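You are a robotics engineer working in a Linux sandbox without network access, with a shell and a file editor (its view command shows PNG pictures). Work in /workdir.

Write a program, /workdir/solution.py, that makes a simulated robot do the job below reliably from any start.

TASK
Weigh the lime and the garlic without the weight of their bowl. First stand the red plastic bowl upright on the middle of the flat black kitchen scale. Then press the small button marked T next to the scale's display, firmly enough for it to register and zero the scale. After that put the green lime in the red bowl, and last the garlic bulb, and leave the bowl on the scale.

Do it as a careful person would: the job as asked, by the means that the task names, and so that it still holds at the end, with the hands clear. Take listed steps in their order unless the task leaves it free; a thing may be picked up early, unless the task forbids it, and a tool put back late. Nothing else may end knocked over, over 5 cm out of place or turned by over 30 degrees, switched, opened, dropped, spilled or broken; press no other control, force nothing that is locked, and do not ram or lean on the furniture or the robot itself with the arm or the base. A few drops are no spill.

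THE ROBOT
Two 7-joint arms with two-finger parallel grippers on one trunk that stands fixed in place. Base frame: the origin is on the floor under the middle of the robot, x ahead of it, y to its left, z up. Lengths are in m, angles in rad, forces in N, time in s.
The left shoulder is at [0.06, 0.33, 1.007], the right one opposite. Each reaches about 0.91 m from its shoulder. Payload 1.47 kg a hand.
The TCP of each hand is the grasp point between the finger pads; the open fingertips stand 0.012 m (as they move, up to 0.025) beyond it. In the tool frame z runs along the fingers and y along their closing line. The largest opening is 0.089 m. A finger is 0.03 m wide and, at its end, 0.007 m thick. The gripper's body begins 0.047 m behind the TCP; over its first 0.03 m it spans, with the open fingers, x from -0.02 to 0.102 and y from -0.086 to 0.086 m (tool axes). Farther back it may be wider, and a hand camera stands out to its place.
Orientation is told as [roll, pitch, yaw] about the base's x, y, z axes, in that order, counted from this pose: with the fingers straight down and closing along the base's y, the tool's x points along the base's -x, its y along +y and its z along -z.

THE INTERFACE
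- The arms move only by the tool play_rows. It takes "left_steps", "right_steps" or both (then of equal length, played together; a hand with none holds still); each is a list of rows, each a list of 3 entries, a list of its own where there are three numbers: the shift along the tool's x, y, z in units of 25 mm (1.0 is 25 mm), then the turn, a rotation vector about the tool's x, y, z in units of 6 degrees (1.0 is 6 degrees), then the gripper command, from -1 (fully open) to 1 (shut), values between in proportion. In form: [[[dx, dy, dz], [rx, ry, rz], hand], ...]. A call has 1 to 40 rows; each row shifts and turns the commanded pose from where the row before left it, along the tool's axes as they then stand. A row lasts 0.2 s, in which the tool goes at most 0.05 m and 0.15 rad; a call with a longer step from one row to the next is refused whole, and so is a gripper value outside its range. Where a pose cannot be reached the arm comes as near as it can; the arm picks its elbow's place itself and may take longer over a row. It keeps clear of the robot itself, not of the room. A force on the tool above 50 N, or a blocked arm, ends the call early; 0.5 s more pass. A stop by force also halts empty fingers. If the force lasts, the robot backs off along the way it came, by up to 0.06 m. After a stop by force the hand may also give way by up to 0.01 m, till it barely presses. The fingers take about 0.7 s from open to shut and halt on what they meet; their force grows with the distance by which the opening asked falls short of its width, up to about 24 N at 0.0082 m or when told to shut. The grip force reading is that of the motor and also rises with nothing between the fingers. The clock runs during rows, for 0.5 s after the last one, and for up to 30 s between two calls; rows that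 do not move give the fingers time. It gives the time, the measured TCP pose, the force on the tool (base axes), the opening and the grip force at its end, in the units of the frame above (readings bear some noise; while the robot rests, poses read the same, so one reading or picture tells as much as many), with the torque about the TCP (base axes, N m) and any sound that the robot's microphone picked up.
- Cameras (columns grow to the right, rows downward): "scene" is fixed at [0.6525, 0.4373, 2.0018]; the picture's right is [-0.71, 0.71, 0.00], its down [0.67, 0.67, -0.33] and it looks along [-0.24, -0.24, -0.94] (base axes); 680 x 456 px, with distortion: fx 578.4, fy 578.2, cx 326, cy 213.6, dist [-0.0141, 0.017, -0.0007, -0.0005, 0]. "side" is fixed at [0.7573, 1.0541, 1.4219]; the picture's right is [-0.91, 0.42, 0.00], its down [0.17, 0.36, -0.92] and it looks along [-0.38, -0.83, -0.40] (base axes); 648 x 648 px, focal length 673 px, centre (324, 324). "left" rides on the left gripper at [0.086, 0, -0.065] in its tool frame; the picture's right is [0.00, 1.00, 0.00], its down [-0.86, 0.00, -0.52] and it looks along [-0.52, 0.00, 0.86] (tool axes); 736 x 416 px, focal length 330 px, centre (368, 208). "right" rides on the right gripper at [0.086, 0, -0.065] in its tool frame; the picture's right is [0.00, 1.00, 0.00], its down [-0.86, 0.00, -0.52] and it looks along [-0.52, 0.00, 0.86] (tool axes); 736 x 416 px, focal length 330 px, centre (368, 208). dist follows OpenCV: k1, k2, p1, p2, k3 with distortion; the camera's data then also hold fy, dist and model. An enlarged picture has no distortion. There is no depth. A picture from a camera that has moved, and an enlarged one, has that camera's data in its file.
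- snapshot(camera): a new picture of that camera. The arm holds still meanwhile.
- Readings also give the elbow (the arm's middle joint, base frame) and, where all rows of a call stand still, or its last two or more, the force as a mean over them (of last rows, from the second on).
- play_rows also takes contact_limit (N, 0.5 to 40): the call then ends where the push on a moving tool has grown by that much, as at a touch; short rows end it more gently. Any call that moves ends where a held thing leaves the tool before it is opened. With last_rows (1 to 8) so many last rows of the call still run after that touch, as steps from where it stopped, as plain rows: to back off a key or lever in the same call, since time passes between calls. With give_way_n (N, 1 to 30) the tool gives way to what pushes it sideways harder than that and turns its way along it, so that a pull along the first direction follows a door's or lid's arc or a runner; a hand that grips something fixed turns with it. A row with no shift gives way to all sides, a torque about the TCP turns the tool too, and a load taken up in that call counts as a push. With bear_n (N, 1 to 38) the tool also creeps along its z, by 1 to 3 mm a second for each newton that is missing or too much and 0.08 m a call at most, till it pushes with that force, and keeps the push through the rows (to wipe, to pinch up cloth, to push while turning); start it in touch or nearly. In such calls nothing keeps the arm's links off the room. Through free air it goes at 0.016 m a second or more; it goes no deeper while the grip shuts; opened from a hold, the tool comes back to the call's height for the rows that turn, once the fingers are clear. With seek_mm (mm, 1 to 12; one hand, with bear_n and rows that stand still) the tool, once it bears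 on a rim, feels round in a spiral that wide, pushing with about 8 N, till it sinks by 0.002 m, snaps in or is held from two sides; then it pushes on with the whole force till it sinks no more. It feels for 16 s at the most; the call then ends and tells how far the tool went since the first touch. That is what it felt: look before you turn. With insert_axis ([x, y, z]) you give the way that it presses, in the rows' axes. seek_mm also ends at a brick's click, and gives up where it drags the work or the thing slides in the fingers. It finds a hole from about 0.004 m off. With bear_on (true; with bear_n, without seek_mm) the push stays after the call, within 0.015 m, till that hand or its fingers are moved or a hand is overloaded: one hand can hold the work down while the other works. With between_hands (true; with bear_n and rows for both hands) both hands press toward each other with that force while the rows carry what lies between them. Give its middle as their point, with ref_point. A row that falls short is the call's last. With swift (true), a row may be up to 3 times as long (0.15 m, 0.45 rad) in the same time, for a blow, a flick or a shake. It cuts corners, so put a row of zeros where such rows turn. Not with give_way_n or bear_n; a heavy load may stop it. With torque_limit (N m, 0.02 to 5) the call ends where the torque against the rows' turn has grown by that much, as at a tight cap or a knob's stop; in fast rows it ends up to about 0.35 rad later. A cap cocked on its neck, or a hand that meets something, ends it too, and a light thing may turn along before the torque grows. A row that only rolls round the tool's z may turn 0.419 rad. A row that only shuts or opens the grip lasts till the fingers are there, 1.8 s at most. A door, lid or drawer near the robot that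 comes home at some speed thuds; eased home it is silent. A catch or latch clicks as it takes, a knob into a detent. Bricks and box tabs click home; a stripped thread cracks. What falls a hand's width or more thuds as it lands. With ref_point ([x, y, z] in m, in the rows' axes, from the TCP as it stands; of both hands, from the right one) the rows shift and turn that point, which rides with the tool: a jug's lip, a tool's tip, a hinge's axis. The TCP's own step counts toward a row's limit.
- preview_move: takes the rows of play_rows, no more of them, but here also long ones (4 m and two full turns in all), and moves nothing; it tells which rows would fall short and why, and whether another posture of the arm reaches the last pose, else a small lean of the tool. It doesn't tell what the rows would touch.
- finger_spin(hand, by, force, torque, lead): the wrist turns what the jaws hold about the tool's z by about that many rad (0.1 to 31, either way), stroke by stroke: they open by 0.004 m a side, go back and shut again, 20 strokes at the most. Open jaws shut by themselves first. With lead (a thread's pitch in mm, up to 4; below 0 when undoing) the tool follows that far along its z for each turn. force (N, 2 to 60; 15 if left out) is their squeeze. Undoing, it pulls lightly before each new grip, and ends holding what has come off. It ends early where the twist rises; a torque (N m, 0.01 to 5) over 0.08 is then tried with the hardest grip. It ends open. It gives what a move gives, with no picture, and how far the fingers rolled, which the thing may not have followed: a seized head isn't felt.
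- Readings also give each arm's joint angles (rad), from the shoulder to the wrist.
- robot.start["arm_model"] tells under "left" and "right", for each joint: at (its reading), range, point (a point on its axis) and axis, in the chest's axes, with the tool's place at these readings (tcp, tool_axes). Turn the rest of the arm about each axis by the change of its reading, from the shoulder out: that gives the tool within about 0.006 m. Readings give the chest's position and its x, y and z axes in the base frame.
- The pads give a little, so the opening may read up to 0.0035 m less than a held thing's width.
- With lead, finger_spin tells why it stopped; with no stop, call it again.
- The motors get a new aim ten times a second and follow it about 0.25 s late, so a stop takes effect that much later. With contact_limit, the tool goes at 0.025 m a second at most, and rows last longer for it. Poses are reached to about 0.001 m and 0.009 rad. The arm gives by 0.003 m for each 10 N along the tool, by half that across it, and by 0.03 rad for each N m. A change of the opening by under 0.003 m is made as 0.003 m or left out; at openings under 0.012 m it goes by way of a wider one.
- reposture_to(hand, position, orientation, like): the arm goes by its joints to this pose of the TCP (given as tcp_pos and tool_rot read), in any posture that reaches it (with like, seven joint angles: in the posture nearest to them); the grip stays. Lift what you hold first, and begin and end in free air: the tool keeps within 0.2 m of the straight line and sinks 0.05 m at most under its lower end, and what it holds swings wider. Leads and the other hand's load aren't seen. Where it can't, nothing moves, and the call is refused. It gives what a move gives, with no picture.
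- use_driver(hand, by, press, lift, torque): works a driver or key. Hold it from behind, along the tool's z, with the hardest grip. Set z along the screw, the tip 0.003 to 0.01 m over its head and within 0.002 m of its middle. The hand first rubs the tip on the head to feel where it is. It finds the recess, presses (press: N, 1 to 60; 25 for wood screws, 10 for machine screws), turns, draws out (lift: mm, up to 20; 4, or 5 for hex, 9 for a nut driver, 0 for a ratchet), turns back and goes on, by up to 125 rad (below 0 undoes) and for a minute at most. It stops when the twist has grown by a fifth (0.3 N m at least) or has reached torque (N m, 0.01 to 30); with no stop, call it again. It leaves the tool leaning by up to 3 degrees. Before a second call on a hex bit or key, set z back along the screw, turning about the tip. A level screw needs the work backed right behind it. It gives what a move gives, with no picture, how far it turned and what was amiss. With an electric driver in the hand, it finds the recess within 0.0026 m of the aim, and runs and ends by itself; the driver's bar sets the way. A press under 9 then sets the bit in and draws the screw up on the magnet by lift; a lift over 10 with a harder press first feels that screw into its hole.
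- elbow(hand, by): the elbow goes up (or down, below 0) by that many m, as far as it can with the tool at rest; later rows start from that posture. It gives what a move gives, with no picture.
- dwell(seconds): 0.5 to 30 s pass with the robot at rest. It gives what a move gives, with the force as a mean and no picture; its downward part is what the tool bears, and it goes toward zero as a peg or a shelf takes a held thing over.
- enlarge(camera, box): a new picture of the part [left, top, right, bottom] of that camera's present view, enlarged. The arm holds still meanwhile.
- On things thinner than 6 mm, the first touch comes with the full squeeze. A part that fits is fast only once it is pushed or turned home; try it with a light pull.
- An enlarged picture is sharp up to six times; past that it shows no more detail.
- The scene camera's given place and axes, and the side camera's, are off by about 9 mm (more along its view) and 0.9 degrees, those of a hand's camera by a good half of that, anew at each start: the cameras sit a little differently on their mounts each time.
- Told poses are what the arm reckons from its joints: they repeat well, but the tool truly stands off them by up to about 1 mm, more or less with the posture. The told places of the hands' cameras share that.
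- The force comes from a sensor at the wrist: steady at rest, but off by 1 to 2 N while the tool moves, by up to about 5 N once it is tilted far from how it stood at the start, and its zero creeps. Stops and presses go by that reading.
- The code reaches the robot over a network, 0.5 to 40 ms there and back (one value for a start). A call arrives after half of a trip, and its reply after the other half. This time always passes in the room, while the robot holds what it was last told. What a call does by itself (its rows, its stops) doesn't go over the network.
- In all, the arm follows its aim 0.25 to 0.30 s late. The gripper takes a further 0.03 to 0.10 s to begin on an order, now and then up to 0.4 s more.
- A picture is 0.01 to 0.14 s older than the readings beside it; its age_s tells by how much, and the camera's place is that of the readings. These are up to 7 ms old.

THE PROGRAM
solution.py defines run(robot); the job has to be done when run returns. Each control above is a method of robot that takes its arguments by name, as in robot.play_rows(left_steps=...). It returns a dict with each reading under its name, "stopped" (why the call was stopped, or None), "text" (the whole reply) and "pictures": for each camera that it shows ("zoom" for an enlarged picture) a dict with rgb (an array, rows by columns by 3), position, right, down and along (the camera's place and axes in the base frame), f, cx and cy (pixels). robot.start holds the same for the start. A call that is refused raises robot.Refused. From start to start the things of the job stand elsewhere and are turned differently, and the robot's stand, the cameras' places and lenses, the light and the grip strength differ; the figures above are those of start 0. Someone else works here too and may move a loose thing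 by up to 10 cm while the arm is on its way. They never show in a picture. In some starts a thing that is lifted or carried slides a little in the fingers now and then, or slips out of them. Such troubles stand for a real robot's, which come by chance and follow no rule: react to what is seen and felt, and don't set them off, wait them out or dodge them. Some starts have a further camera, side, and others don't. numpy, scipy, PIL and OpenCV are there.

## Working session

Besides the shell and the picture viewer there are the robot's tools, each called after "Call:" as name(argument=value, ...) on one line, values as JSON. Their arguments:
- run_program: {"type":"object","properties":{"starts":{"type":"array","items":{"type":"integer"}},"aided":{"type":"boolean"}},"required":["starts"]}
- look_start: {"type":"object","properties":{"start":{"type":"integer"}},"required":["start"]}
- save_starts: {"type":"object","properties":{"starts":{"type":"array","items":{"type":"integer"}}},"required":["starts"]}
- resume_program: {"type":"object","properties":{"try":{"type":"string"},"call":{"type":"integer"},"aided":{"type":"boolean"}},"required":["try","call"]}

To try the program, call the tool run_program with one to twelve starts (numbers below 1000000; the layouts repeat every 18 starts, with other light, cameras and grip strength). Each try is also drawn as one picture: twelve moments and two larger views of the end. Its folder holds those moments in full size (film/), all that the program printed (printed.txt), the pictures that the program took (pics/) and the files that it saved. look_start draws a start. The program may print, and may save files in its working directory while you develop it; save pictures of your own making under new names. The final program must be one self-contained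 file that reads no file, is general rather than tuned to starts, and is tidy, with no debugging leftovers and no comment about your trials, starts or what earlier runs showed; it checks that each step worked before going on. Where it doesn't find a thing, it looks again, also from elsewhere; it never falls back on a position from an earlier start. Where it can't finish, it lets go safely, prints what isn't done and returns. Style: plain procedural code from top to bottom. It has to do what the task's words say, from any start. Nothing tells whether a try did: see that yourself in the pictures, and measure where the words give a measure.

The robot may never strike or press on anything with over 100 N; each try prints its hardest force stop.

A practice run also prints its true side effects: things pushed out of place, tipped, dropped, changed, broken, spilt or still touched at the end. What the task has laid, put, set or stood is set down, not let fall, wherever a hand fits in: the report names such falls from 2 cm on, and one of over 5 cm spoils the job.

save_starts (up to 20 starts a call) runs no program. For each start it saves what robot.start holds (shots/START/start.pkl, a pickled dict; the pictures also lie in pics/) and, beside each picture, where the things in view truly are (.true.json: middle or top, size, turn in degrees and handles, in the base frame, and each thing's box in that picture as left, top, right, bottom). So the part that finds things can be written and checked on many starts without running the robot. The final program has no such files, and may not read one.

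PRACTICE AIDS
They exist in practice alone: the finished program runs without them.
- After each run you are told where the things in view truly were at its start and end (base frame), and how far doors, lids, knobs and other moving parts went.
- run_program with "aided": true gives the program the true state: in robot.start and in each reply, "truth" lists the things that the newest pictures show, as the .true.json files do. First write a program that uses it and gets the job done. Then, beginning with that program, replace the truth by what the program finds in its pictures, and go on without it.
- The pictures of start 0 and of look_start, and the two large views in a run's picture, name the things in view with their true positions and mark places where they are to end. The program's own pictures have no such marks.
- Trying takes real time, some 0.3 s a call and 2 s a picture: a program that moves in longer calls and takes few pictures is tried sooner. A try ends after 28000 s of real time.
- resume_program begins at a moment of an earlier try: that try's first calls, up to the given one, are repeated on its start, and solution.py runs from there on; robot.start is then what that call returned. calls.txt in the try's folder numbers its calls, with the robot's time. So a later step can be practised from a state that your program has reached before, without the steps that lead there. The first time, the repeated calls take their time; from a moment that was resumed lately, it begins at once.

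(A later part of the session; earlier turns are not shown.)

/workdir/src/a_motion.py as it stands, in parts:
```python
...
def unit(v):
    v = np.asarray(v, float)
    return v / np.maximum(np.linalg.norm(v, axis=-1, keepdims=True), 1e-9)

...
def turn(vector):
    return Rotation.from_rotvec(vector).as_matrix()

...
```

Call:
run_program(starts=[18,22,23,42,28,30,35,21], aided=true)

```text
start 18: the program ran to its end; ended at 18 s after 22 calls; force stops 0; side effects: none; picture: runs/005_start18/film.png
truly, at the start (base frame, m): plastic bowl middle [0.6, 0.43, 0.93], turned 90.0 degrees; kitchen scale pan top [0.648, -0.18, 0.918], turned -90.0 degrees; kitchen scale tare button middle [0.544, -0.235, 0.919], slid to -0.0 (shut 0.0, open 0.002); lime middle [0.607, 0.112, 0.921], turned -25.0 degrees; garlic bulb middle [0.623, 0.007, 0.918], turned -40.0 degrees; rice measuring cup middle [0.58, 0.58, 0.933], turned 90.0 degrees; bread slice middle [0.581, 0.717, 0.917]; bread board middle [0.58, 0.775, 0.905], turned 92.0 degrees; bread slice middle [0.581, 0.832, 0.917]; tongs middle [0.54, 0.066, 0.915], turned 90.0 degrees
truly, at the end (base frame, m): plastic bowl middle [0.6, 0.43, 0.93], turned 90.0 degrees; kitchen scale pan top [0.648, -0.18, 0.918], turned -90.0 degrees; kitchen scale tare button middle [0.544, -0.235, 0.919], slid to -0.0 (shut 0.0, open 0.002); lime middle [0.607, 0.112, 0.921], turned -25.0 degrees; garlic bulb middle [0.623, 0.007, 0.918], turned -40.0 degrees; cream jug middle [0.58, 0.28, 0.945], turned 90.0 degrees; tongs middle [0.54, 0.066, 0.915], turned 90.0 degrees; kitchen scale middle [0.63, -0.18, 0.909], turned -90.0 degrees; mixer beater middle [0.74, 0.13, 1.17], turned to -0.0 degrees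 (shut 0.0, open 360.0); mixing bowl middle [0.77, 0.13, 0.978], turned 90.0 degrees; clay filter tap middle [0.715, -0.49, 1.088], turned to 0.0 degrees (shut 0.0, open 60.0); plastic beaker middle [0.69, -0.49, 0.958], turned 90.0 degrees; rice cooker heat dial middle [0.713, 0.45, 0.952], turned to 210.0 degrees (shut 210.0, open 0.0); stand mixer middle [0.81, 0.13, 0.997], turned -90.0 degrees; empty drink can middle [0.34, -0.65, 1.101], turned -180.0 degrees; rice measuring cup middle [0.58, 0.58, 0.933], turned 90.0 degrees
truly, parts that move: kitchen scale tare button slides from 0 (shut) to 2 (open) mm: -0 at the start, -0 to -0 on the way, -0 at the end; mixer beater turns from 0 (shut) to 360 (open) degrees: -0 at the start, -0 to -0 on the way, -0 at the end; clay filter tap turns from 0 (shut) to 60 (open) degrees: 0 at the start, 0 to 0 on the way, 0 at the end; rice cooker heat dial turns from 210 (shut) to 0 (open) degrees: 210 at the start, 210 to 210 on the way, 210 at the end; mixer head turns from 0 (shut) to 55 (open) degrees: 55 at the start, 55 to 55 on the way, 55 at the end; torch switch turns from -10 (shut) to 10 (open) degrees: -10 at the start, -10 to -10 on the way, -10 at the end; toaster browning dial turns from 0 (shut) to 250 (open) degrees: 100 at the start, 100 to 100 on the way, 100 at the end

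start 22: the program ran to its end; ended at 17 s after 22 calls; force stops 0; side effects: none; picture: runs/005_start22/film.png
truly, at the start (base frame, m): plastic bowl middle [0.55, 0.33, 0.93], turned 90.0 degrees; kitchen scale pan top [0.598, -0.28, 0.918], turned -90.0 degrees; kitchen scale tare button middle [0.494, -0.335, 0.919], slid to -0.0 (shut 0.0, open 0.002); lime middle [0.576, -0.06, 0.921], turned 116.0 degrees; garlic bulb middle [0.648, -0.151, 0.918], turned -32.0 degrees; tongs middle [0.49, -0.034, 0.915], turned 90.0 degrees; kitchen scale middle [0.58, -0.28, 0.909], turned -90.0 degrees; mixer beater middle [0.69, 0.03, 1.17], turned to -0.0 degrees (shut 0.0, open 360.0); cream jug middle [0.53, 0.18, 0.945], turned 90.0 degrees
truly, at the end (base frame, m): plastic bowl middle [0.55, 0.33, 0.93], turned 90.0 degrees; kitchen scale pan top [0.598, -0.28, 0.918], turned -90.0 degrees; kitchen scale tare button middle [0.494, -0.335, 0.919], slid to -0.0 (shut 0.0, open 0.002); lime middle [0.576, -0.06, 0.921], turned 116.0 degrees; garlic bulb middle [0.648, -0.151, 0.918], turned -32.0 degrees; cream jug middle [0.53, 0.18, 0.945], turned 90.0 degrees; kitchen scale middle [0.58, -0.28, 0.909], turned -90.0 degrees; tongs middle [0.49, -0.034, 0.915], turned 90.0 degrees; mixer beater middle [0.69, 0.03, 1.17], turned to -0.0 degrees (shut 0.0, open 360.0); rice cooker heat dial middle [0.663, 0.35, 0.952], turned to 210.0 degrees (shut 210.0, open 0.0); rice measuring cup middle [0.53, 0.48, 0.933], turned 90.0 degrees; mixing bowl middle [0.72, 0.03, 0.978], turned 90.0 degrees; rice cooker lid middle [0.793, 0.35, 1.115], turned -90.0 degrees; rice cooker middle [0.793, 0.35, 0.995], turned -90.0 degrees
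truly, parts that move: kitchen scale tare button slides from 0 (shut) to 2 (open) mm: -0 at the start, -0 to -0 on the way, -0 at the end; mixer beater turns from 0 (shut) to 360 (open) degrees: -0 at the start, -0 to -0 on the way, -0 at the end; rice cooker heat dial turns from 210 (shut) to 0 (open) degrees: 210 at the start, 210 to 210 on the way, 210 at the end; clay filter tap turns from 0 (shut) to 60 (open) degrees: 0 at the start, 0 to 0 on the way, 0 at the end; toaster browning dial turns from 0 (shut) to 250 (open) degrees: 100 at the start, 100 to 100 on the way, 100 at the end; mixer head turns from 0 (shut) to 55 (open) degrees: 55 at the start, 55 to 55 on the way, 55 at the end; torch switch turns from -10 (shut) to 10 (open) degrees: -10 at the start, -10 to -10 on the way, -10 at the end; toaster cancel button slides from 0 (shut) to 2 (open) mm: -0 at the start, -0 to -0 on the way, -0 at the end

start 23: the program ran to its end; ended at 18 s after 22 calls; force stops 0; side effects: none; picture: runs/005_start23/film.png
truly, at the start (base frame, m): plastic bowl middle [0.572, 0.437, 0.93], turned 100.0 degrees; kitchen scale pan top [0.648, -0.18, 0.918], turned -90.0 degrees; kitchen scale tare button middle [0.544, -0.235, 0.919], slid to -0.0 (shut 0.0, open 0.002); lime middle [0.628, 0.153, 0.921], turned 85.0 degrees; garlic bulb middle [0.674, -0.061, 0.918], turned -88.0 degrees; tongs middle [0.54, 0.066, 0.915], turned 90.0 degrees; kitchen scale middle [0.63, -0.18, 0.909], turned -90.0 degrees; rice measuring cup middle [0.58, 0.58, 0.933], turned 90.0 degrees; mixer beater middle [0.74, 0.13, 1.17], turned to -0.0 degrees (shut 0.0, open 360.0); bread slice middle [0.581, 0.717, 0.917]; bread board middle [0.58, 0.775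, 0.905], turned 92.0 degrees
truly, at the end (base frame, m): plastic bowl middle [0.572, 0.437, 0.93], turned 100.0 degrees; kitchen scale pan top [0.648, -0.18, 0.918], turned -90.0 degrees; kitchen scale tare button middle [0.544, -0.235, 0.919], slid to -0.0 (shut 0.0, open 0.002); lime middle [0.628, 0.153, 0.921], turned 85.0 degrees; garlic bulb middle [0.674, -0.061, 0.918], turned -88.0 degrees; cream jug middle [0.58, 0.28, 0.945], turned 90.0 degrees; tongs middle [0.54, 0.066, 0.915], turned 90.0 degrees; kitchen scale middle [0.63, -0.18, 0.909], turned -90.0 degrees; mixer beater middle [0.74, 0.13, 1.17], turned to -0.0 degrees (shut 0.0, open 360.0); mixing bowl middle [0.77, 0.13, 0.978], turned 90.0 degrees; clay filter tap middle [0.715, -0.49, 1.088], turned to 0.0 degrees (shut 0.0, open 60.0); plastic beaker middle [0.69, -0.49, 0.958], turned 90.0 degrees; rice cooker heat dial middle [0.713, 0.45, 0.952], turned to 210.0 degrees (shut 210.0, open 0.0); stand mixer middle [0.81, 0.13, 0.997], turned -90.0 degrees; empty drink can middle [0.34, -0.65, 1.101], turned -180.0 degrees; rice measuring cup middle [0.58, 0.58, 0.933], turned 90.0 degrees
truly, parts that move: kitchen scale tare button slides from 0 (shut) to 2 (open) mm: -0 at the start, -0 to -0 on the way, -0 at the end; mixer beater turns from 0 (shut) to 360 (open) degrees: -0 at the start, -0 to -0 on the way, -0 at the end; clay filter tap turns from 0 (shut) to 60 (open) degrees: 0 at the start, 0 to 0 on the way, 0 at the end; rice cooker heat dial turns from 210 (shut) to 0 (open) degrees: 210 at the start, 210 to 210 on the way, 210 at the end; mixer head turns from 0 (shut) to 55 (open) degrees: 55 at the start, 55 to 55 on the way, 55 at the end; torch switch turns from -10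 (shut) to 10 (open) degrees: -10 at the start, -10 to -10 on the way, -10 at the end; toaster browning dial turns from 0 (shut) to 250 (open) degrees: 100 at the start, 100 to 100 on the way, 100 at the end

start 42: the program ran to its end; ended at 18 s after 22 calls; force stops 0; side effects: none; picture: runs/005_start42/film.png
truly, at the start (base frame, m): plastic bowl middle [0.566, 0.384, 0.93], turned 168.0 degrees; kitchen scale pan top [0.648, -0.23, 0.918], turned -90.0 degrees; kitchen scale tare button middle [0.544, -0.285, 0.919], slid to -0.0 (shut 0.0, open 0.002); lime middle [0.677, 0.222, 0.921], turned 100.0 degrees; garlic bulb middle [0.683, -0.061, 0.918], turned -7.0 degrees; bread slice middle [0.581, 0.667, 0.917]; rice measuring cup middle [0.58, 0.53, 0.933], turned 90.0 degrees; tongs middle [0.54, 0.016, 0.915], turned 90.0 degrees; bread board middle [0.58, 0.725, 0.905], turned 92.0 degrees; bread slice middle [0.581, 0.782, 0.917]; kitchen scale middle [0.63, -0.23, 0.909], turned -90.0 degrees; mixer beater middle [0.74, 0.08, 1.17], turned to -0.0 degrees (shut 0.0, open 360.0); toaster browning dial middle [0.692, 0.66, 0.938], turned to 100.0 degrees (shut 0.0, open 250.0)
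truly, at the end (base frame, m): plastic bowl middle [0.566, 0.384, 0.93], turned 168.0 degrees; kitchen scale pan top [0.648, -0.23, 0.918], turned -90.0 degrees; kitchen scale tare button middle [0.544, -0.285, 0.919], slid to -0.0 (shut 0.0, open 0.002); lime middle [0.677, 0.222, 0.921], turned 100.0 degrees; garlic bulb middle [0.683, -0.061, 0.918], turned -7.0 degrees; cream jug middle [0.58, 0.23, 0.945], turned 90.0 degrees; kitchen scale middle [0.63, -0.23, 0.909], turned -90.0 degrees; tongs middle [0.54, 0.016, 0.915], turned 90.0 degrees; mixer beater middle [0.74, 0.08, 1.17], turned to -0.0 degrees (shut 0.0, open 360.0); mixing bowl middle [0.77, 0.08, 0.978], turned 90.0 degrees; rice cooker heat dial middle [0.713, 0.4, 0.952], turned to 210.0 degrees (shut 210.0, open 0.0); rice measuring cup middle [0.58, 0.53, 0.933], turned 90.0 degrees; clay filter tap middle [0.715, -0.54, 1.088], turned to 0.0 degrees (shut 0.0, open 60.0); plastic beaker middle [0.69, -0.54, 0.958], turned 90.0 degrees; rice cooker lid middle [0.843, 0.4, 1.115], turned -90.0 degrees; stand mixer middle [0.81, 0.08, 0.997], turned -90.0 degrees
truly, parts that move: kitchen scale tare button slides from 0 (shut) to 2 (open) mm: -0 at the start, -0 to -0 on the way, -0 at the end; mixer beater turns from 0 (shut) to 360 (open) degrees: -0 at the start, -0 to -0 on the way, -0 at the end; toaster browning dial turns from 0 (shut) to 250 (open) degrees: 100 at the start, 100 to 100 on the way, 100 at the end; rice cooker heat dial turns from 210 (shut) to 0 (open) degrees: 210 at the start, 210 to 210 on the way, 210 at the end; clay filter tap turns from 0 (shut) to 60 (open) degrees: 0 at the start, 0 to 0 on the way, 0 at the end; mixer head turns from 0 (shut) to 55 (open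) degrees: 55 at the start, 55 to 55 on the way, 55 at the end; torch switch turns from -10 (shut) to 10 (open) degrees: -10 at the start, -10 to -10 on the way, -10 at the end; toaster lever slides from 0 (shut) to 76 (open) mm: -0 at the start, -0 to -0 on the way, -0 at the end

start 28: the program ran to its end; ended at 18 s after 22 calls; force stops 0; side effects: none; picture: runs/005_start28/film.png
truly, at the start (base frame, m): plastic bowl middle [0.609, 0.331, 0.93], turned 8.0 degrees; kitchen scale pan top [0.698, -0.28, 0.918], turned -90.0 degrees; kitchen scale tare button middle [0.594, -0.335, 0.919], slid to -0.0 (shut 0.0, open 0.002); lime middle [0.678, 0.052, 0.921], turned 85.0 degrees; garlic bulb middle [0.731, -0.151, 0.918], turned -176.0 degrees; tongs middle [0.59, -0.034, 0.915], turned 90.0 degrees; bread slice middle [0.631, 0.617, 0.917]; rice measuring cup middle [0.63, 0.48, 0.933], turned 90.0 degrees; bread board middle [0.63, 0.675, 0.905], turned 92.0 degrees; bread slice middle [0.631, 0.732, 0.917]
truly, at the end (base frame, m): plastic bowl middle [0.609, 0.331, 0.93], turned 8.0 degrees; kitchen scale pan top [0.698, -0.28, 0.918], turned -90.0 degrees; kitchen scale tare button middle [0.594, -0.335, 0.919], slid to -0.0 (shut 0.0, open 0.002); lime middle [0.678, 0.052, 0.921], turned 85.0 degrees; garlic bulb middle [0.731, -0.151, 0.918], turned -176.0 degrees; cream jug middle [0.63, 0.18, 0.945], turned 90.0 degrees; kitchen scale middle [0.68, -0.28, 0.909], turned -90.0 degrees; tongs middle [0.59, -0.034, 0.915], turned 90.0 degrees; mixer beater middle [0.79, 0.03, 1.17], turned to -0.0 degrees (shut 0.0, open 360.0); rice cooker heat dial middle [0.763, 0.35, 0.952], turned to 210.0 degrees (shut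 210.0, open 0.0); rice measuring cup middle [0.63, 0.48, 0.933], turned 90.0 degrees; mixing bowl middle [0.82, 0.03, 0.978], turned 90.0 degrees; rice cooker lid middle [0.893, 0.35, 1.115], turned -90.0 degrees; rice cooker middle [0.893, 0.35, 0.995], turned -90.0 degrees
truly, parts that move: kitchen scale tare button slides from 0 (shut) to 2 (open) mm: -0 at the start, -0 to -0 on the way, -0 at the end; rice cooker heat dial turns from 210 (shut) to 0 (open) degrees: 210 at the start, 210 to 210 on the way, 210 at the end; clay filter tap turns from 0 (shut) to 60 (open) degrees: 0 at the start, 0 to 0 on the way, 0 at the end; mixer beater turns from 0 (shut) to 360 (open) degrees: -0 at the start, -0 to -0 on the way, -0 at the end; mixer head turns from 0 (shut) to 55 (open) degrees: 55 at the start, 55 to 55 on the way, 55 at the end; toaster browning dial turns from 0 (shut) to 250 (open) degrees: 100 at the start, 100 to 100 on the way, 100 at the end; toaster cancel button slides from 0 (shut) to 2 (open) mm: -0 at the start, -0 to -0 on the way, -0 at the end; toaster lever slides from 0 (shut) to 76 (open) mm: -0 at the start, -0 to -0 on the way, -0 at the end

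start 30: the program ran to its end; ended at 20 s after 22 calls; force stops 0; side effects: none; picture: runs/005_start30/film.png
truly, at the start (base frame, m): plastic bowl middle [0.65, 0.38, 0.93], turned 90.0 degrees; kitchen scale pan top [0.698, -0.23, 0.918], turned -90.0 degrees; kitchen scale tare button middle [0.594, -0.285, 0.919], slid to -0.0 (shut 0.0, open 0.002); lime middle [0.703, -0.07, 0.921], turned 93.0 degrees; garlic bulb middle [0.669, 0.011, 0.918], turned 70.0 degrees; rice measuring cup middle [0.63, 0.53, 0.933], turned 90.0 degrees; bread slice middle [0.631, 0.667, 0.917]; bread board middle [0.63, 0.725, 0.905], turned 92.0 degrees; bread slice middle [0.631, 0.782, 0.917]
truly, at the end (base frame, m): plastic bowl middle [0.65, 0.38, 0.93], turned 90.0 degrees; kitchen scale pan top [0.698, -0.23, 0.918], turned -90.0 degrees; kitchen scale tare button middle [0.594, -0.285, 0.919], slid to -0.0 (shut 0.0, open 0.002); lime middle [0.703, -0.07, 0.921], turned 93.0 degrees; garlic bulb middle [0.669, 0.011, 0.918], turned 70.0 degrees; cream jug middle [0.63, 0.23, 0.945], turned 90.0 degrees; kitchen scale middle [0.68, -0.23, 0.909], turned -90.0 degrees; tongs middle [0.59, 0.016, 0.915], turned 90.0 degrees; mixer beater middle [0.79, 0.08, 1.17], turned to -0.0 degrees (shut 0.0, open 360.0); rice cooker heat dial middle [0.763, 0.4, 0.952], turned to 210.0 degrees (shut 210.0, open 0.0); mixing bowl middle [0.82, 0.08, 0.978], turned 90.0 degrees; rice measuring cup middle [0.63, 0.53, 0.933], turned 90.0 degrees; clay filter tap middle [0.765, -0.54, 1.088], turned to 0.0 degrees (shut 0.0, open 60.0); plastic beaker middle [0.74, -0.54, 0.958], turned 90.0 degrees; rice cooker lid middle [0.893, 0.4, 1.115], turned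 -90.0 degrees; stand mixer middle [0.86, 0.08, 0.997], turned -90.0 degrees
truly, parts that move: kitchen scale tare button slides from 0 (shut) to 2 (open) mm: -0 at the start, -0 to -0 on the way, -0 at the end; mixer beater turns from 0 (shut) to 360 (open) degrees: -0 at the start, -0 to -0 on the way, -0 at the end; clay filter tap turns from 0 (shut) to 60 (open) degrees: 0 at the start, 0 to 0 on the way, 0 at the end; rice cooker heat dial turns from 210 (shut) to 0 (open) degrees: 210 at the start, 210 to 210 on the way, 210 at the end; mixer head turns from 0 (shut) to 55 (open) degrees: 55 at the start, 55 to 55 on the way, 55 at the end; torch switch turns from -10 (shut) to 10 (open) degrees: -10 at the start, -10 to -10 on the way, -10 at the end; toaster browning dial turns from 0 (shut) to 250 (open) degrees: 100 at the start, 100 to 100 on the way, 100 at the end

start 35: the program ran to its end; ended at 17 s after 22 calls; force stops 0; side effects: none; picture: runs/005_start35/film.png
truly, at the start (base frame, m): plastic bowl middle [0.521, 0.426, 0.93], turned -101.0 degrees; kitchen scale pan top [0.598, -0.18, 0.918], turned -90.0 degrees; kitchen scale tare button middle [0.494, -0.235, 0.919], slid to -0.0 (shut 0.0, open 0.002); lime middle [0.559, 0.095, 0.921], turned -44.0 degrees; garlic bulb middle [0.594, -0.026, 0.918], turned 163.0 degrees; cream jug middle [0.53, 0.28, 0.945], turned 90.0 degrees; tongs middle [0.49, 0.066, 0.915], turned 90.0 degrees; mixer beater middle [0.69, 0.13, 1.17], turned to -0.0 degrees (shut 0.0, open 360.0); mixing bowl middle [0.72, 0.13, 0.978], turned 90.0 degrees
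truly, at the end (base frame, m): plastic bowl middle [0.521, 0.426, 0.93], turned -101.0 degrees; kitchen scale pan top [0.598, -0.18, 0.918], turned -90.0 degrees; kitchen scale tare button middle [0.494, -0.235, 0.919], slid to -0.0 (shut 0.0, open 0.002); lime middle [0.559, 0.095, 0.921], turned -44.0 degrees; garlic bulb middle [0.594, -0.026, 0.918], turned 163.0 degrees; cream jug middle [0.53, 0.28, 0.945], turned 90.0 degrees; tongs middle [0.49, 0.066, 0.915], turned 90.0 degrees; kitchen scale middle [0.58, -0.18, 0.909], turned -90.0 degrees; mixer beater middle [0.69, 0.13, 1.17], turned to -0.0 degrees (shut 0.0, open 360.0); mixing bowl middle [0.72, 0.13, 0.978], turned 90.0 degrees; clay filter tap middle [0.665, -0.49, 1.088], turned to 0.0 degrees (shut 0.0, open 60.0); plastic beaker middle [0.64, -0.49, 0.958], turned 90.0 degrees; rice cooker heat dial middle [0.663, 0.45, 0.952], turned to 210.0 degrees (shut 210.0, open 0.0); stand mixer middle [0.76, 0.13, 0.997], turned -90.0 degrees; rice measuring cup middle [0.53, 0.58, 0.933], turned 90.0 degrees
truly, parts that move: kitchen scale tare button slides from 0 (shut) to 2 (open) mm: -0 at the start, -0 to -0 on the way, -0 at the end; mixer beater turns from 0 (shut) to 360 (open) degrees: -0 at the start, -0 to -0 on the way, -0 at the end; clay filter tap turns from 0 (shut) to 60 (open) degrees: 0 at the start, 0 to 0 on the way, 0 at the end; rice cooker heat dial turns from 210 (shut) to 0 (open) degrees: 210 at the start, 210 to 210 on the way, 210 at the end; mixer head turns from 0 (shut) to 55 (open) degrees: 55 at the start, 55 to 55 on the way, 55 at the end; torch switch turns from -10 (shut) to 10 (open) degrees: -10 at the start, -10 to -10 on the way, -10 at the end; toaster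 browning dial turns from 0 (shut) to 250 (open) degrees: 100 at the start, 100 to 100 on the way, 100 at the end

start 21: the program ran to its end; ended at 20 s after 22 calls; force stops 0; side effects: none; picture: runs/005_start21/film.png
truly, at the start (base frame, m): plastic bowl middle [0.6, 0.33, 0.93], turned 90.0 degrees; kitchen scale pan top [0.648, -0.28, 0.918], turned -90.0 degrees; kitchen scale tare button middle [0.544, -0.335, 0.919], slid to -0.0 (shut 0.0, open 0.002); lime middle [0.643, -0.124, 0.921], turned -48.0 degrees; garlic bulb middle [0.611, -0.031, 0.918], turned -84.0 degrees; tongs middle [0.54, -0.034, 0.915], turned 90.0 degrees; kitchen scale middle [0.63, -0.28, 0.909], turned -90.0 degrees; cream jug middle [0.58, 0.18, 0.945], turned 90.0 degrees; mixer beater middle [0.74, 0.03, 1.17], turned to -0.0 degrees (shut 0.0, open 360.0)
truly, at the end (base frame, m): plastic bowl middle [0.6, 0.33, 0.93], turned 90.0 degrees; kitchen scale pan top [0.648, -0.28, 0.918], turned -90.0 degrees; kitchen scale tare button middle [0.544, -0.335, 0.919], slid to -0.0 (shut 0.0, open 0.002); lime middle [0.643, -0.124, 0.921], turned -48.0 degrees; garlic bulb middle [0.611, -0.031, 0.918], turned -84.0 degrees; cream jug middle [0.58, 0.18, 0.945], turned 90.0 degrees; kitchen scale middle [0.63, -0.28, 0.909], turned -90.0 degrees; tongs middle [0.54, -0.034, 0.915], turned 90.0 degrees; mixer beater middle [0.74, 0.03, 1.17], turned to -0.0 degrees (shut 0.0, open 360.0); rice cooker heat dial middle [0.713, 0.35, 0.952], turned to 210.0 degrees (shut 210.0, open 0.0); rice measuring cup middle [0.58, 0.48, 0.933], turned 90.0 degrees; mixing bowl middle [0.77, 0.03, 0.978], turned 90.0 degrees; rice cooker lid middle [0.843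, 0.35, 1.115], turned -90.0 degrees; rice cooker middle [0.843, 0.35, 0.995], turned -90.0 degrees
truly, parts that move: kitchen scale tare button slides from 0 (shut) to 2 (open) mm: -0 at the start, -0 to -0 on the way, -0 at the end; mixer beater turns from 0 (shut) to 360 (open) degrees: -0 at the start, -0 to -0 on the way, -0 at the end; rice cooker heat dial turns from 210 (shut) to 0 (open) degrees: 210 at the start, 210 to 210 on the way, 210 at the end; clay filter tap turns from 0 (shut) to 60 (open) degrees: 0 at the start, 0 to 0 on the way, 0 at the end; toaster browning dial turns from 0 (shut) to 250 (open) degrees: 100 at the start, 100 to 100 on the way, 100 at the end; mixer head turns from 0 (shut) to 55 (open) degrees: 55 at the start, 55 to 55 on the way, 55 at the end; torch switch turns from -10 (shut) to 10 (open) degrees: -10 at the start, -10 to -10 on the way, -10 at the end; toaster lever slides from 0 (shut) to 76 (open) mm: -0 at the start, -0 to -0 on the way, -0 at the end
```

```bash
cd /workdir; cat > src/b_camera.py <<'E'

# ---------------------------------------------------------------- cameras

def as_view(picture, hand):
    """A picture with its colour cast and exposure evened out, and the camera's told place."""
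    rgb = cv2.GaussianBlur(picture["rgb"].astype(np.float32), (0, 0), 0.7) + 1
    low, high = rgb.min(axis=2), rgb.max(axis=2)
    plain = (high < 1.6 * low) & (low > 25) & (high < 235)
    if plain.sum() > 1000:
        rgb /= np.median(rgb[plain] / rgb[plain].mean(axis=1, keepdims=True), axis=0)
    axes = np.array([picture["right"], picture["down"], picture["along"]], float)
    pos = np.array(picture["position"], float)
    return {"hand": hand, "rgb": rgb, "grey": rgb.mean(axis=2), "told": (pos, axes), "pos": pos, "axes": axes,
            "f": picture["f"], "centre": np.array([picture["cx"], picture["cy"]]) - 0.5}


def remount(view, error):
    """Corrects a view's camera place by the shift and turn of the camera on its mount."""
    pos, axes = view["told"]
    view["pos"], view["axes"] = pos + axes.T @ error[:3], turn(error[3:]) @ axes
    return view


def project(view, points):
    seen = (points - view["pos"]) @ view["axes"].T
    return view["centre"] + view["f"] * seen[..., :2] / np.maximum(seen[..., 2:], 1e-4)


def rays(view, pixels):
    flat = (np.asarray(pixels, float) - view["centre"]) / view["f"]
    return unit(flat @ view["axes"][:2] + view["axes"][2])


def on_level(view, pixels, z):
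    ray = rays(view, pixels)
    return view["pos"] + ray * (z - view["pos"][2]) / np.minimum(ray[..., 2:], -1e-3)


def flatten(view, image, corner, down, right, shape):
    """Resamples an image on a plane: cell (i, j) is the point corner + i * down + j * right."""
    lens = np.array([[view["f"], 0, view["centre"][0]], [0, view["f"], view["centre"][1]], [0, 0, 1]])
    warp = lens @ view["axes"] @ np.column_stack([right, down, corner - view["pos"]])
    return cv2.warpPerspective(image, warp, shape[::-1], flags=cv2.INTER_LINEAR | cv2.WARP_INVERSE_MAP)


CELL = 0.002
MAP_SHAPE = (230, 680)

def map_corner(job, height=0.0):
    return np.array([job["edge"] - 0.04, -0.62, job["top"] + height])


def from_above(job, view, image, height=0.0):
    return flatten(view, image, map_corner(job, height), [CELL, 0, 0], [0, CELL, 0], MAP_SHAPE)


def features(grey, mask=None):
    image = np.clip(np.sqrt(grey) * 16, 0, 255).astype(np.uint8)
    points, marks = cv2.SIFT_create(2500, contrastThreshold=0.02).detectAndCompute(image, mask)
    return np.array([p.pt for p in points]).reshape(-1, 2) - 0.25, marks


def matches(first, second):
    if min(len(first[0]), len(second[0])) < 8:
        return np.zeros((0, 2)), np.zeros((0, 2))
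    found = cv2.BFMatcher().knnMatch(first[1], second[1], k=2)
    pairs = np.array([(a.queryIdx, a.trainIdx) for a, b in found if a.distance < 0.75 * b.distance], int).reshape(-1, 2)
    return first[0][pairs[:, 0]], second[0][pairs[:, 1]]


def crossing(origins, directions):
    """The point nearest to a bundle of rays (the last but one axis runs over the rays)."""
    across = np.eye(3) - directions[..., :, None] * directions[..., None, :]
    return np.linalg.solve(across.sum(axis=-3) + 1e-9 * np.eye(3), (across @ origins[..., None]).sum(axis=-3))[..., 0]


def find_counter(pairs):
    """Height and front edge of the counter, from pairs of views a hand's width apart."""
    points = np.zeros((0, 3))
    for one, two in pairs:
        here, there = matches(features(one["grey"]), features(two["grey"]))
        directions = np.stack([rays(one, here), rays(two, there)], axis=1)
        points = np.vstack([points, crossing(np.array([one["pos"], two["pos"]]), directions)])
    points = points[(points[:, 0] > 0.3) & (points[:, 2] > 0.5) & (points[:, 2] < 1.15)]
    level = np.abs(points[:, 2, None] - points[:, 2]) < 0.008
    if level.sum(axis=1).max(initial=0) < 40:
        return None
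    points = points[level[level.sum(axis=1).argmax()]]
    return np.median(points[:, 2]), np.percentile(points[:, 0], 2) - 0.01


def calibrate(job, views):
    """Finds the mounting errors of both hand cameras and the height at which all views of the stone agree."""
    marks = []
    for view in views:
        grey = from_above(job, view, view["grey"])
        marks.append(features(grey, cv2.erode((grey > 0).astype(np.uint8), np.ones((13, 13)))))
    links = []
    for i, one in enumerate(views):
        for j, two in enumerate(views[:i]):
            here, there = matches(marks[i], marks[j])
            close = np.linalg.norm(here - there, axis=1) * CELL < 0.045
            spots = [map_corner(job) + CELL * np.c_[cells[close, ::-1], np.zeros(close.sum())] for cells in (here, there)]
            if close.sum() >= 8:
                links.append((one, two, project(one, spots[0]), project(two, spots[1])))

    def misfit(guess):
        job["mount"] = {"left": guess[:6], "right": guess[6:12]}
        for view in views:
            remount(view, job["mount"][view["hand"]])
        gaps = [(on_level(one, here, guess[12]) - on_level(two, there, guess[12]))[:, :2].ravel()
                for one, two, here, there in links]
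        return np.concatenate(gaps + [0.2 * guess[:12]]) * 1000

    guess = np.r_[job["mount"]["left"], job["mount"]["right"], job["top"]]
    for loss in ("soft_l1", "cauchy"):
        guess = least_squares(misfit, guess, loss=loss, x_scale=0.005, max_nfev=40).x
    job["top"] = guess[12]
    return np.sum(np.abs(misfit(guess)) < 1.0) > 300
E
cat > dev.py <<'E'
import pickle,glob,time,sys
import numpy as np,cv2
np.set_printoptions(precision=4,suppress=True,linewidth=170)
for f in sorted(glob.glob('src/[a-x]_*.py')): exec(compile(open(f).read(),f,'exec'))
def load(run):
    log=pickle.load(open(run+'/log.pkl','rb'))
    class R: start=log[0][2]
    T={t['name']:t for l in log for t in l[2]['truth']}
    job={'robot':R,'now':dict(log[-1][2]),'model':R.start['arm_model'],'mount':{'left':np.zeros(6),'right':np.zeros(6)}}
    A=[as_view(r['pictures'][c],c) for t,c,r in log if t=='a']
    B=[as_view(r['pictures'][c],c) for t,c,r in log if t=='b']
    return job,A,B,T
def loadc(run):
    import os
    job,A,B,T=load(run)
    if not os.path.exists(run+'/cal.pkl'):
        job['top'],job['edge']=find_counter([(A[0],A[2]),(A[1],A[3])]);calibrate(job,A+B)
        pickle.dump({k:job[k] for k in('top','edge','mount')},open('cache/'+run.split('/')[-1],'wb')) if 0 else None
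    return job,A,B,T
E
cat > t2.py <<'E'
from dev import *
for run in sorted(glob.glob('runs/005*')):
    job,A,B,T=load(run);t=time.time()
    job['top'],job['edge']=find_counter([(A[0],A[2]),(A[1],A[3])]);a=job['top']
    ok=calibrate(job,A+B)
    print(run[-7:],'%.4f %.4f edge %.3f'%(a,job['top'],job['edge']-T['kitchen scale pan']['top'][0]+0.648),ok,np.round(job['mount']['left']*1000,1),np.round(job['mount']['right']*1000,1),round(time.time()-t,1))
E
python3 t2.py
```

```text
start18 0.8975 0.9016 edge 0.484 True [-2.4 -0.5  3.4  0.8  5.2 -3.3] [-3.9 -0.2 -2.3 -6.4 -4.1  2.3] 5.0
start21 0.8987 0.9008 edge 0.483 True [ 3.3  2.9 -0.8 -5.4  0.5  2.8] [ 0.2 -2.8  1.4 -8.4  3.1  4.8] 3.9
start22 0.8975 0.9008 edge 0.487 True [-0.5  2.5 -6.8 -3.5 -8.4 -0.6] [-2.4 -4.8 -0.3 -5.5 -1.7  2.1] 4.7
start23 0.9054 0.9011 edge 0.482 True [-3.6  3.   8.3  0.3  7.4  9.1] [ 5.8 -5.1  4.3  7.   2.4 -2. ] 4.6
start28 0.9115 0.9015 edge 0.480 True [ 4.7 -5.3 -9.9 -1.7  8.1 -3.8] [-2.6  1.1 13.4 -5.6  1.6 -0.8] 4.3
start30 0.9072 0.8994 edge 0.485 True [1.9 4.9 9.3 4.7 3.  0.9] [ 6.6  0.8  6.   0.2 -4.6  5.8] 4.0
start35 0.9000 0.9000 edge 0.478 True [ 3.8 -5.   6.4 -9.1 -2.5 -6.3] [-4.   0.7 -4.6 -9.7  8.8 -4.7] 5.2
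start42 0.8967 0.8997 edge 0.481 True [-1.1 -5.   3.4  4.9 -4.8  4.4] [-0.4  0.1 -3.5 -9.2 -5.2  2.4] 4.3
```

```bash
cd /workdir; mkdir -p cache; python3 - <<'E'
s=open('dev.py').read()
s=s[:s.index('def loadc')]+'''def loadc(run):
    import os
    job,A,B,T=load(run);f='cache/'+run.split('/')[-1]
    if not os.path.exists(f):
        job['top'],job['edge']=find_counter([(A[0],A[2]),(A[1],A[3])]);calibrate(job,A+B)
        pickle.dump({k:job[k] for k in('top','edge','mount')},open(f,'wb'))
    job.update(pickle.load(open(f,'rb')))
    for v in A+B: remount(v,job['mount'][v['hand']])
    return job,A,B,T
'''
open('dev.py','w').write(s)
E
cat > t3.py <<'E'
from dev import *
S={}
tiles=[]
for run in sorted(glob.glob('runs/005*')):
    job,A,B,T=loadc(run);pan=np.array(T['kitchen scale pan']['top']);o=pan-[0.648,-0.18,0.918]
    P={'garlic':(T['garlic bulb']['centre'],0.013),'lime':(T['lime']['centre'],0.014),'bowl':(T['plastic bowl']['centre'],0.025),'disp':(pan+[-0.104,0.022,0],0.003),'base':(o+[0.675,0.06,0.928],0.008),'granite':(o+[0.57,-0.02,0.9],0.0),'jug':(o+[0.58,0.28,0.96],0.015),'mix':(o+[0.76,0.13,1.0],0.03),'scale':(pan,0.04)}
    P['granite']=(o+[0.62,-0.34,0.9],0.05)
    for k,(c,r) in P.items():
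        for v in B:
            g=np.linspace(-r,r,7);X=np.array(c)+np.array([[a,b,0] for a in g for b in g]);u=project(v,X).round().astype(int)
            if u.min()<0 or u[:,0].max()>735 or u[:,1].max()>415 or (u[:,1].max()>245 and abs(u[:,0].mean()-368)<110): continue
            p=v['rgb'][u[:,1],u[:,0]];S.setdefault(k,[]).append(np.c_[np.log(p[:,0]/p[:,1]),np.log(p[:,2]/p[:,1]),p.mean(1),p.mean(1)/np.median(v['grey'])])
    v=B[3];im=flatten(v,v['rgb'],pan+[0.11,0.1,0],[-0.0005,0,0],[0,-0.0005,0],(500,400));tiles.append(im)
    g=im.mean(2);m=(g>0.6*np.percentile(g[400:460,150:250],80)).astype(np.uint8)
    n,l,st,ce=cv2.connectedComponentsWithStats(m)
    for i in (l[428,155],l[428,310] or l[426,309] or l[422,310]): print('x %.4f %.4f y %.4f %.4f'%(0.11-st[i,1]*.0005,0.11-(st[i,1]+st[i,3]-1)*.0005,0.1-st[i,0]*.0005,0.1-(st[i,0]+st[i,2]-1)*.0005),end=' | ')
    print()
for k,v in S.items():
    v=np.concatenate(v);print(k.ljust(8),*[np.round(np.percentile(v[:,i],[2,50,98]),2) for i in range(4)])
cv2.imwrite('m1.png',np.hstack(tiles[:4])[...,::-1])
E
python3 t3.py
```

```text
x -0.0920 -0.1170 y 0.0325 -0.0035 | x 0.1100 -0.1395 y 0.1000 -0.0995 | 
x -0.0910 -0.1165 y 0.0305 -0.0305 | x -0.0985 -0.1095 y -0.0515 -0.0605 | 
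x 0.1100 -0.1395 y 0.1000 -0.0995 | x -0.0975 -0.1085 y -0.0530 -0.0615 | 
x -0.0920 -0.1175 y 0.0305 -0.0060 | x -0.0995 -0.1105 y -0.0510 -0.0600 | 
x 0.1100 -0.1395 y 0.1000 -0.0995 | x -0.0975 -0.1085 y -0.0540 -0.0625 | 
x -0.0915 -0.1160 y 0.0280 -0.0300 | x -0.0995 -0.1090 y -0.0515 -0.0595 | 
x -0.0915 -0.1165 y 0.0295 -0.0090 | x 0.1100 -0.1395 y 0.1000 -0.0995 | 
x 0.1100 -0.1395 y 0.1000 -0.0995 | x 0.1100 -0.1395 y 0.1000 -0.0995 | 
garlic   [-0.02  0.02  0.06] [-0.01  0.07  0.11] [ 75.64 157.01 226.89] [1.13 2.03 3.04]
lime     [-0.45 -0.37 -0.29] [-1.43 -1.15 -0.61] [ 43.64  83.46 134.11] [0.57 1.09 1.74]
bowl     [0.33 0.9  0.98] [-0.13 -0.09  0.07] [ 90.03 116.45 181.82] [1.1  1.41 2.4 ]
disp     [-0.14 -0.13 -0.06] [-0.01  0.01  0.14] [ 89.84 140.92 255.45] [1.3  1.96 3.76]
base     [-0.04  0.01  0.02] [-0.1  -0.06 -0.  ] [109.75 176.94 229.11] [1.68 2.32 3.16]
granite  [-0.06 -0.    0.08] [-0.05  0.    0.08] [ 40.69  66.68 106.45] [0.6  0.94 1.5 ]
jug      [-0.14 -0.06 -0.03] [0.03 0.06 0.16] [ 88.87 208.81 254.43] [1.12 2.52 3.54]
mix      [-0.07 -0.05 -0.04] [0.05 0.08 0.1 ] [111.95 187.8  242.75] [1.53 2.62 3.31]
scale    [-0.08 -0.03  0.27] [0.01 0.09 0.14] [25.43 36.07 53.08] [0.36 0.49 0.72][ WARN:0@41.222] global loadsave.cpp:1063 imwrite_ Unsupported depth image for selected encoder is fallbacked to CV_8U.
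```

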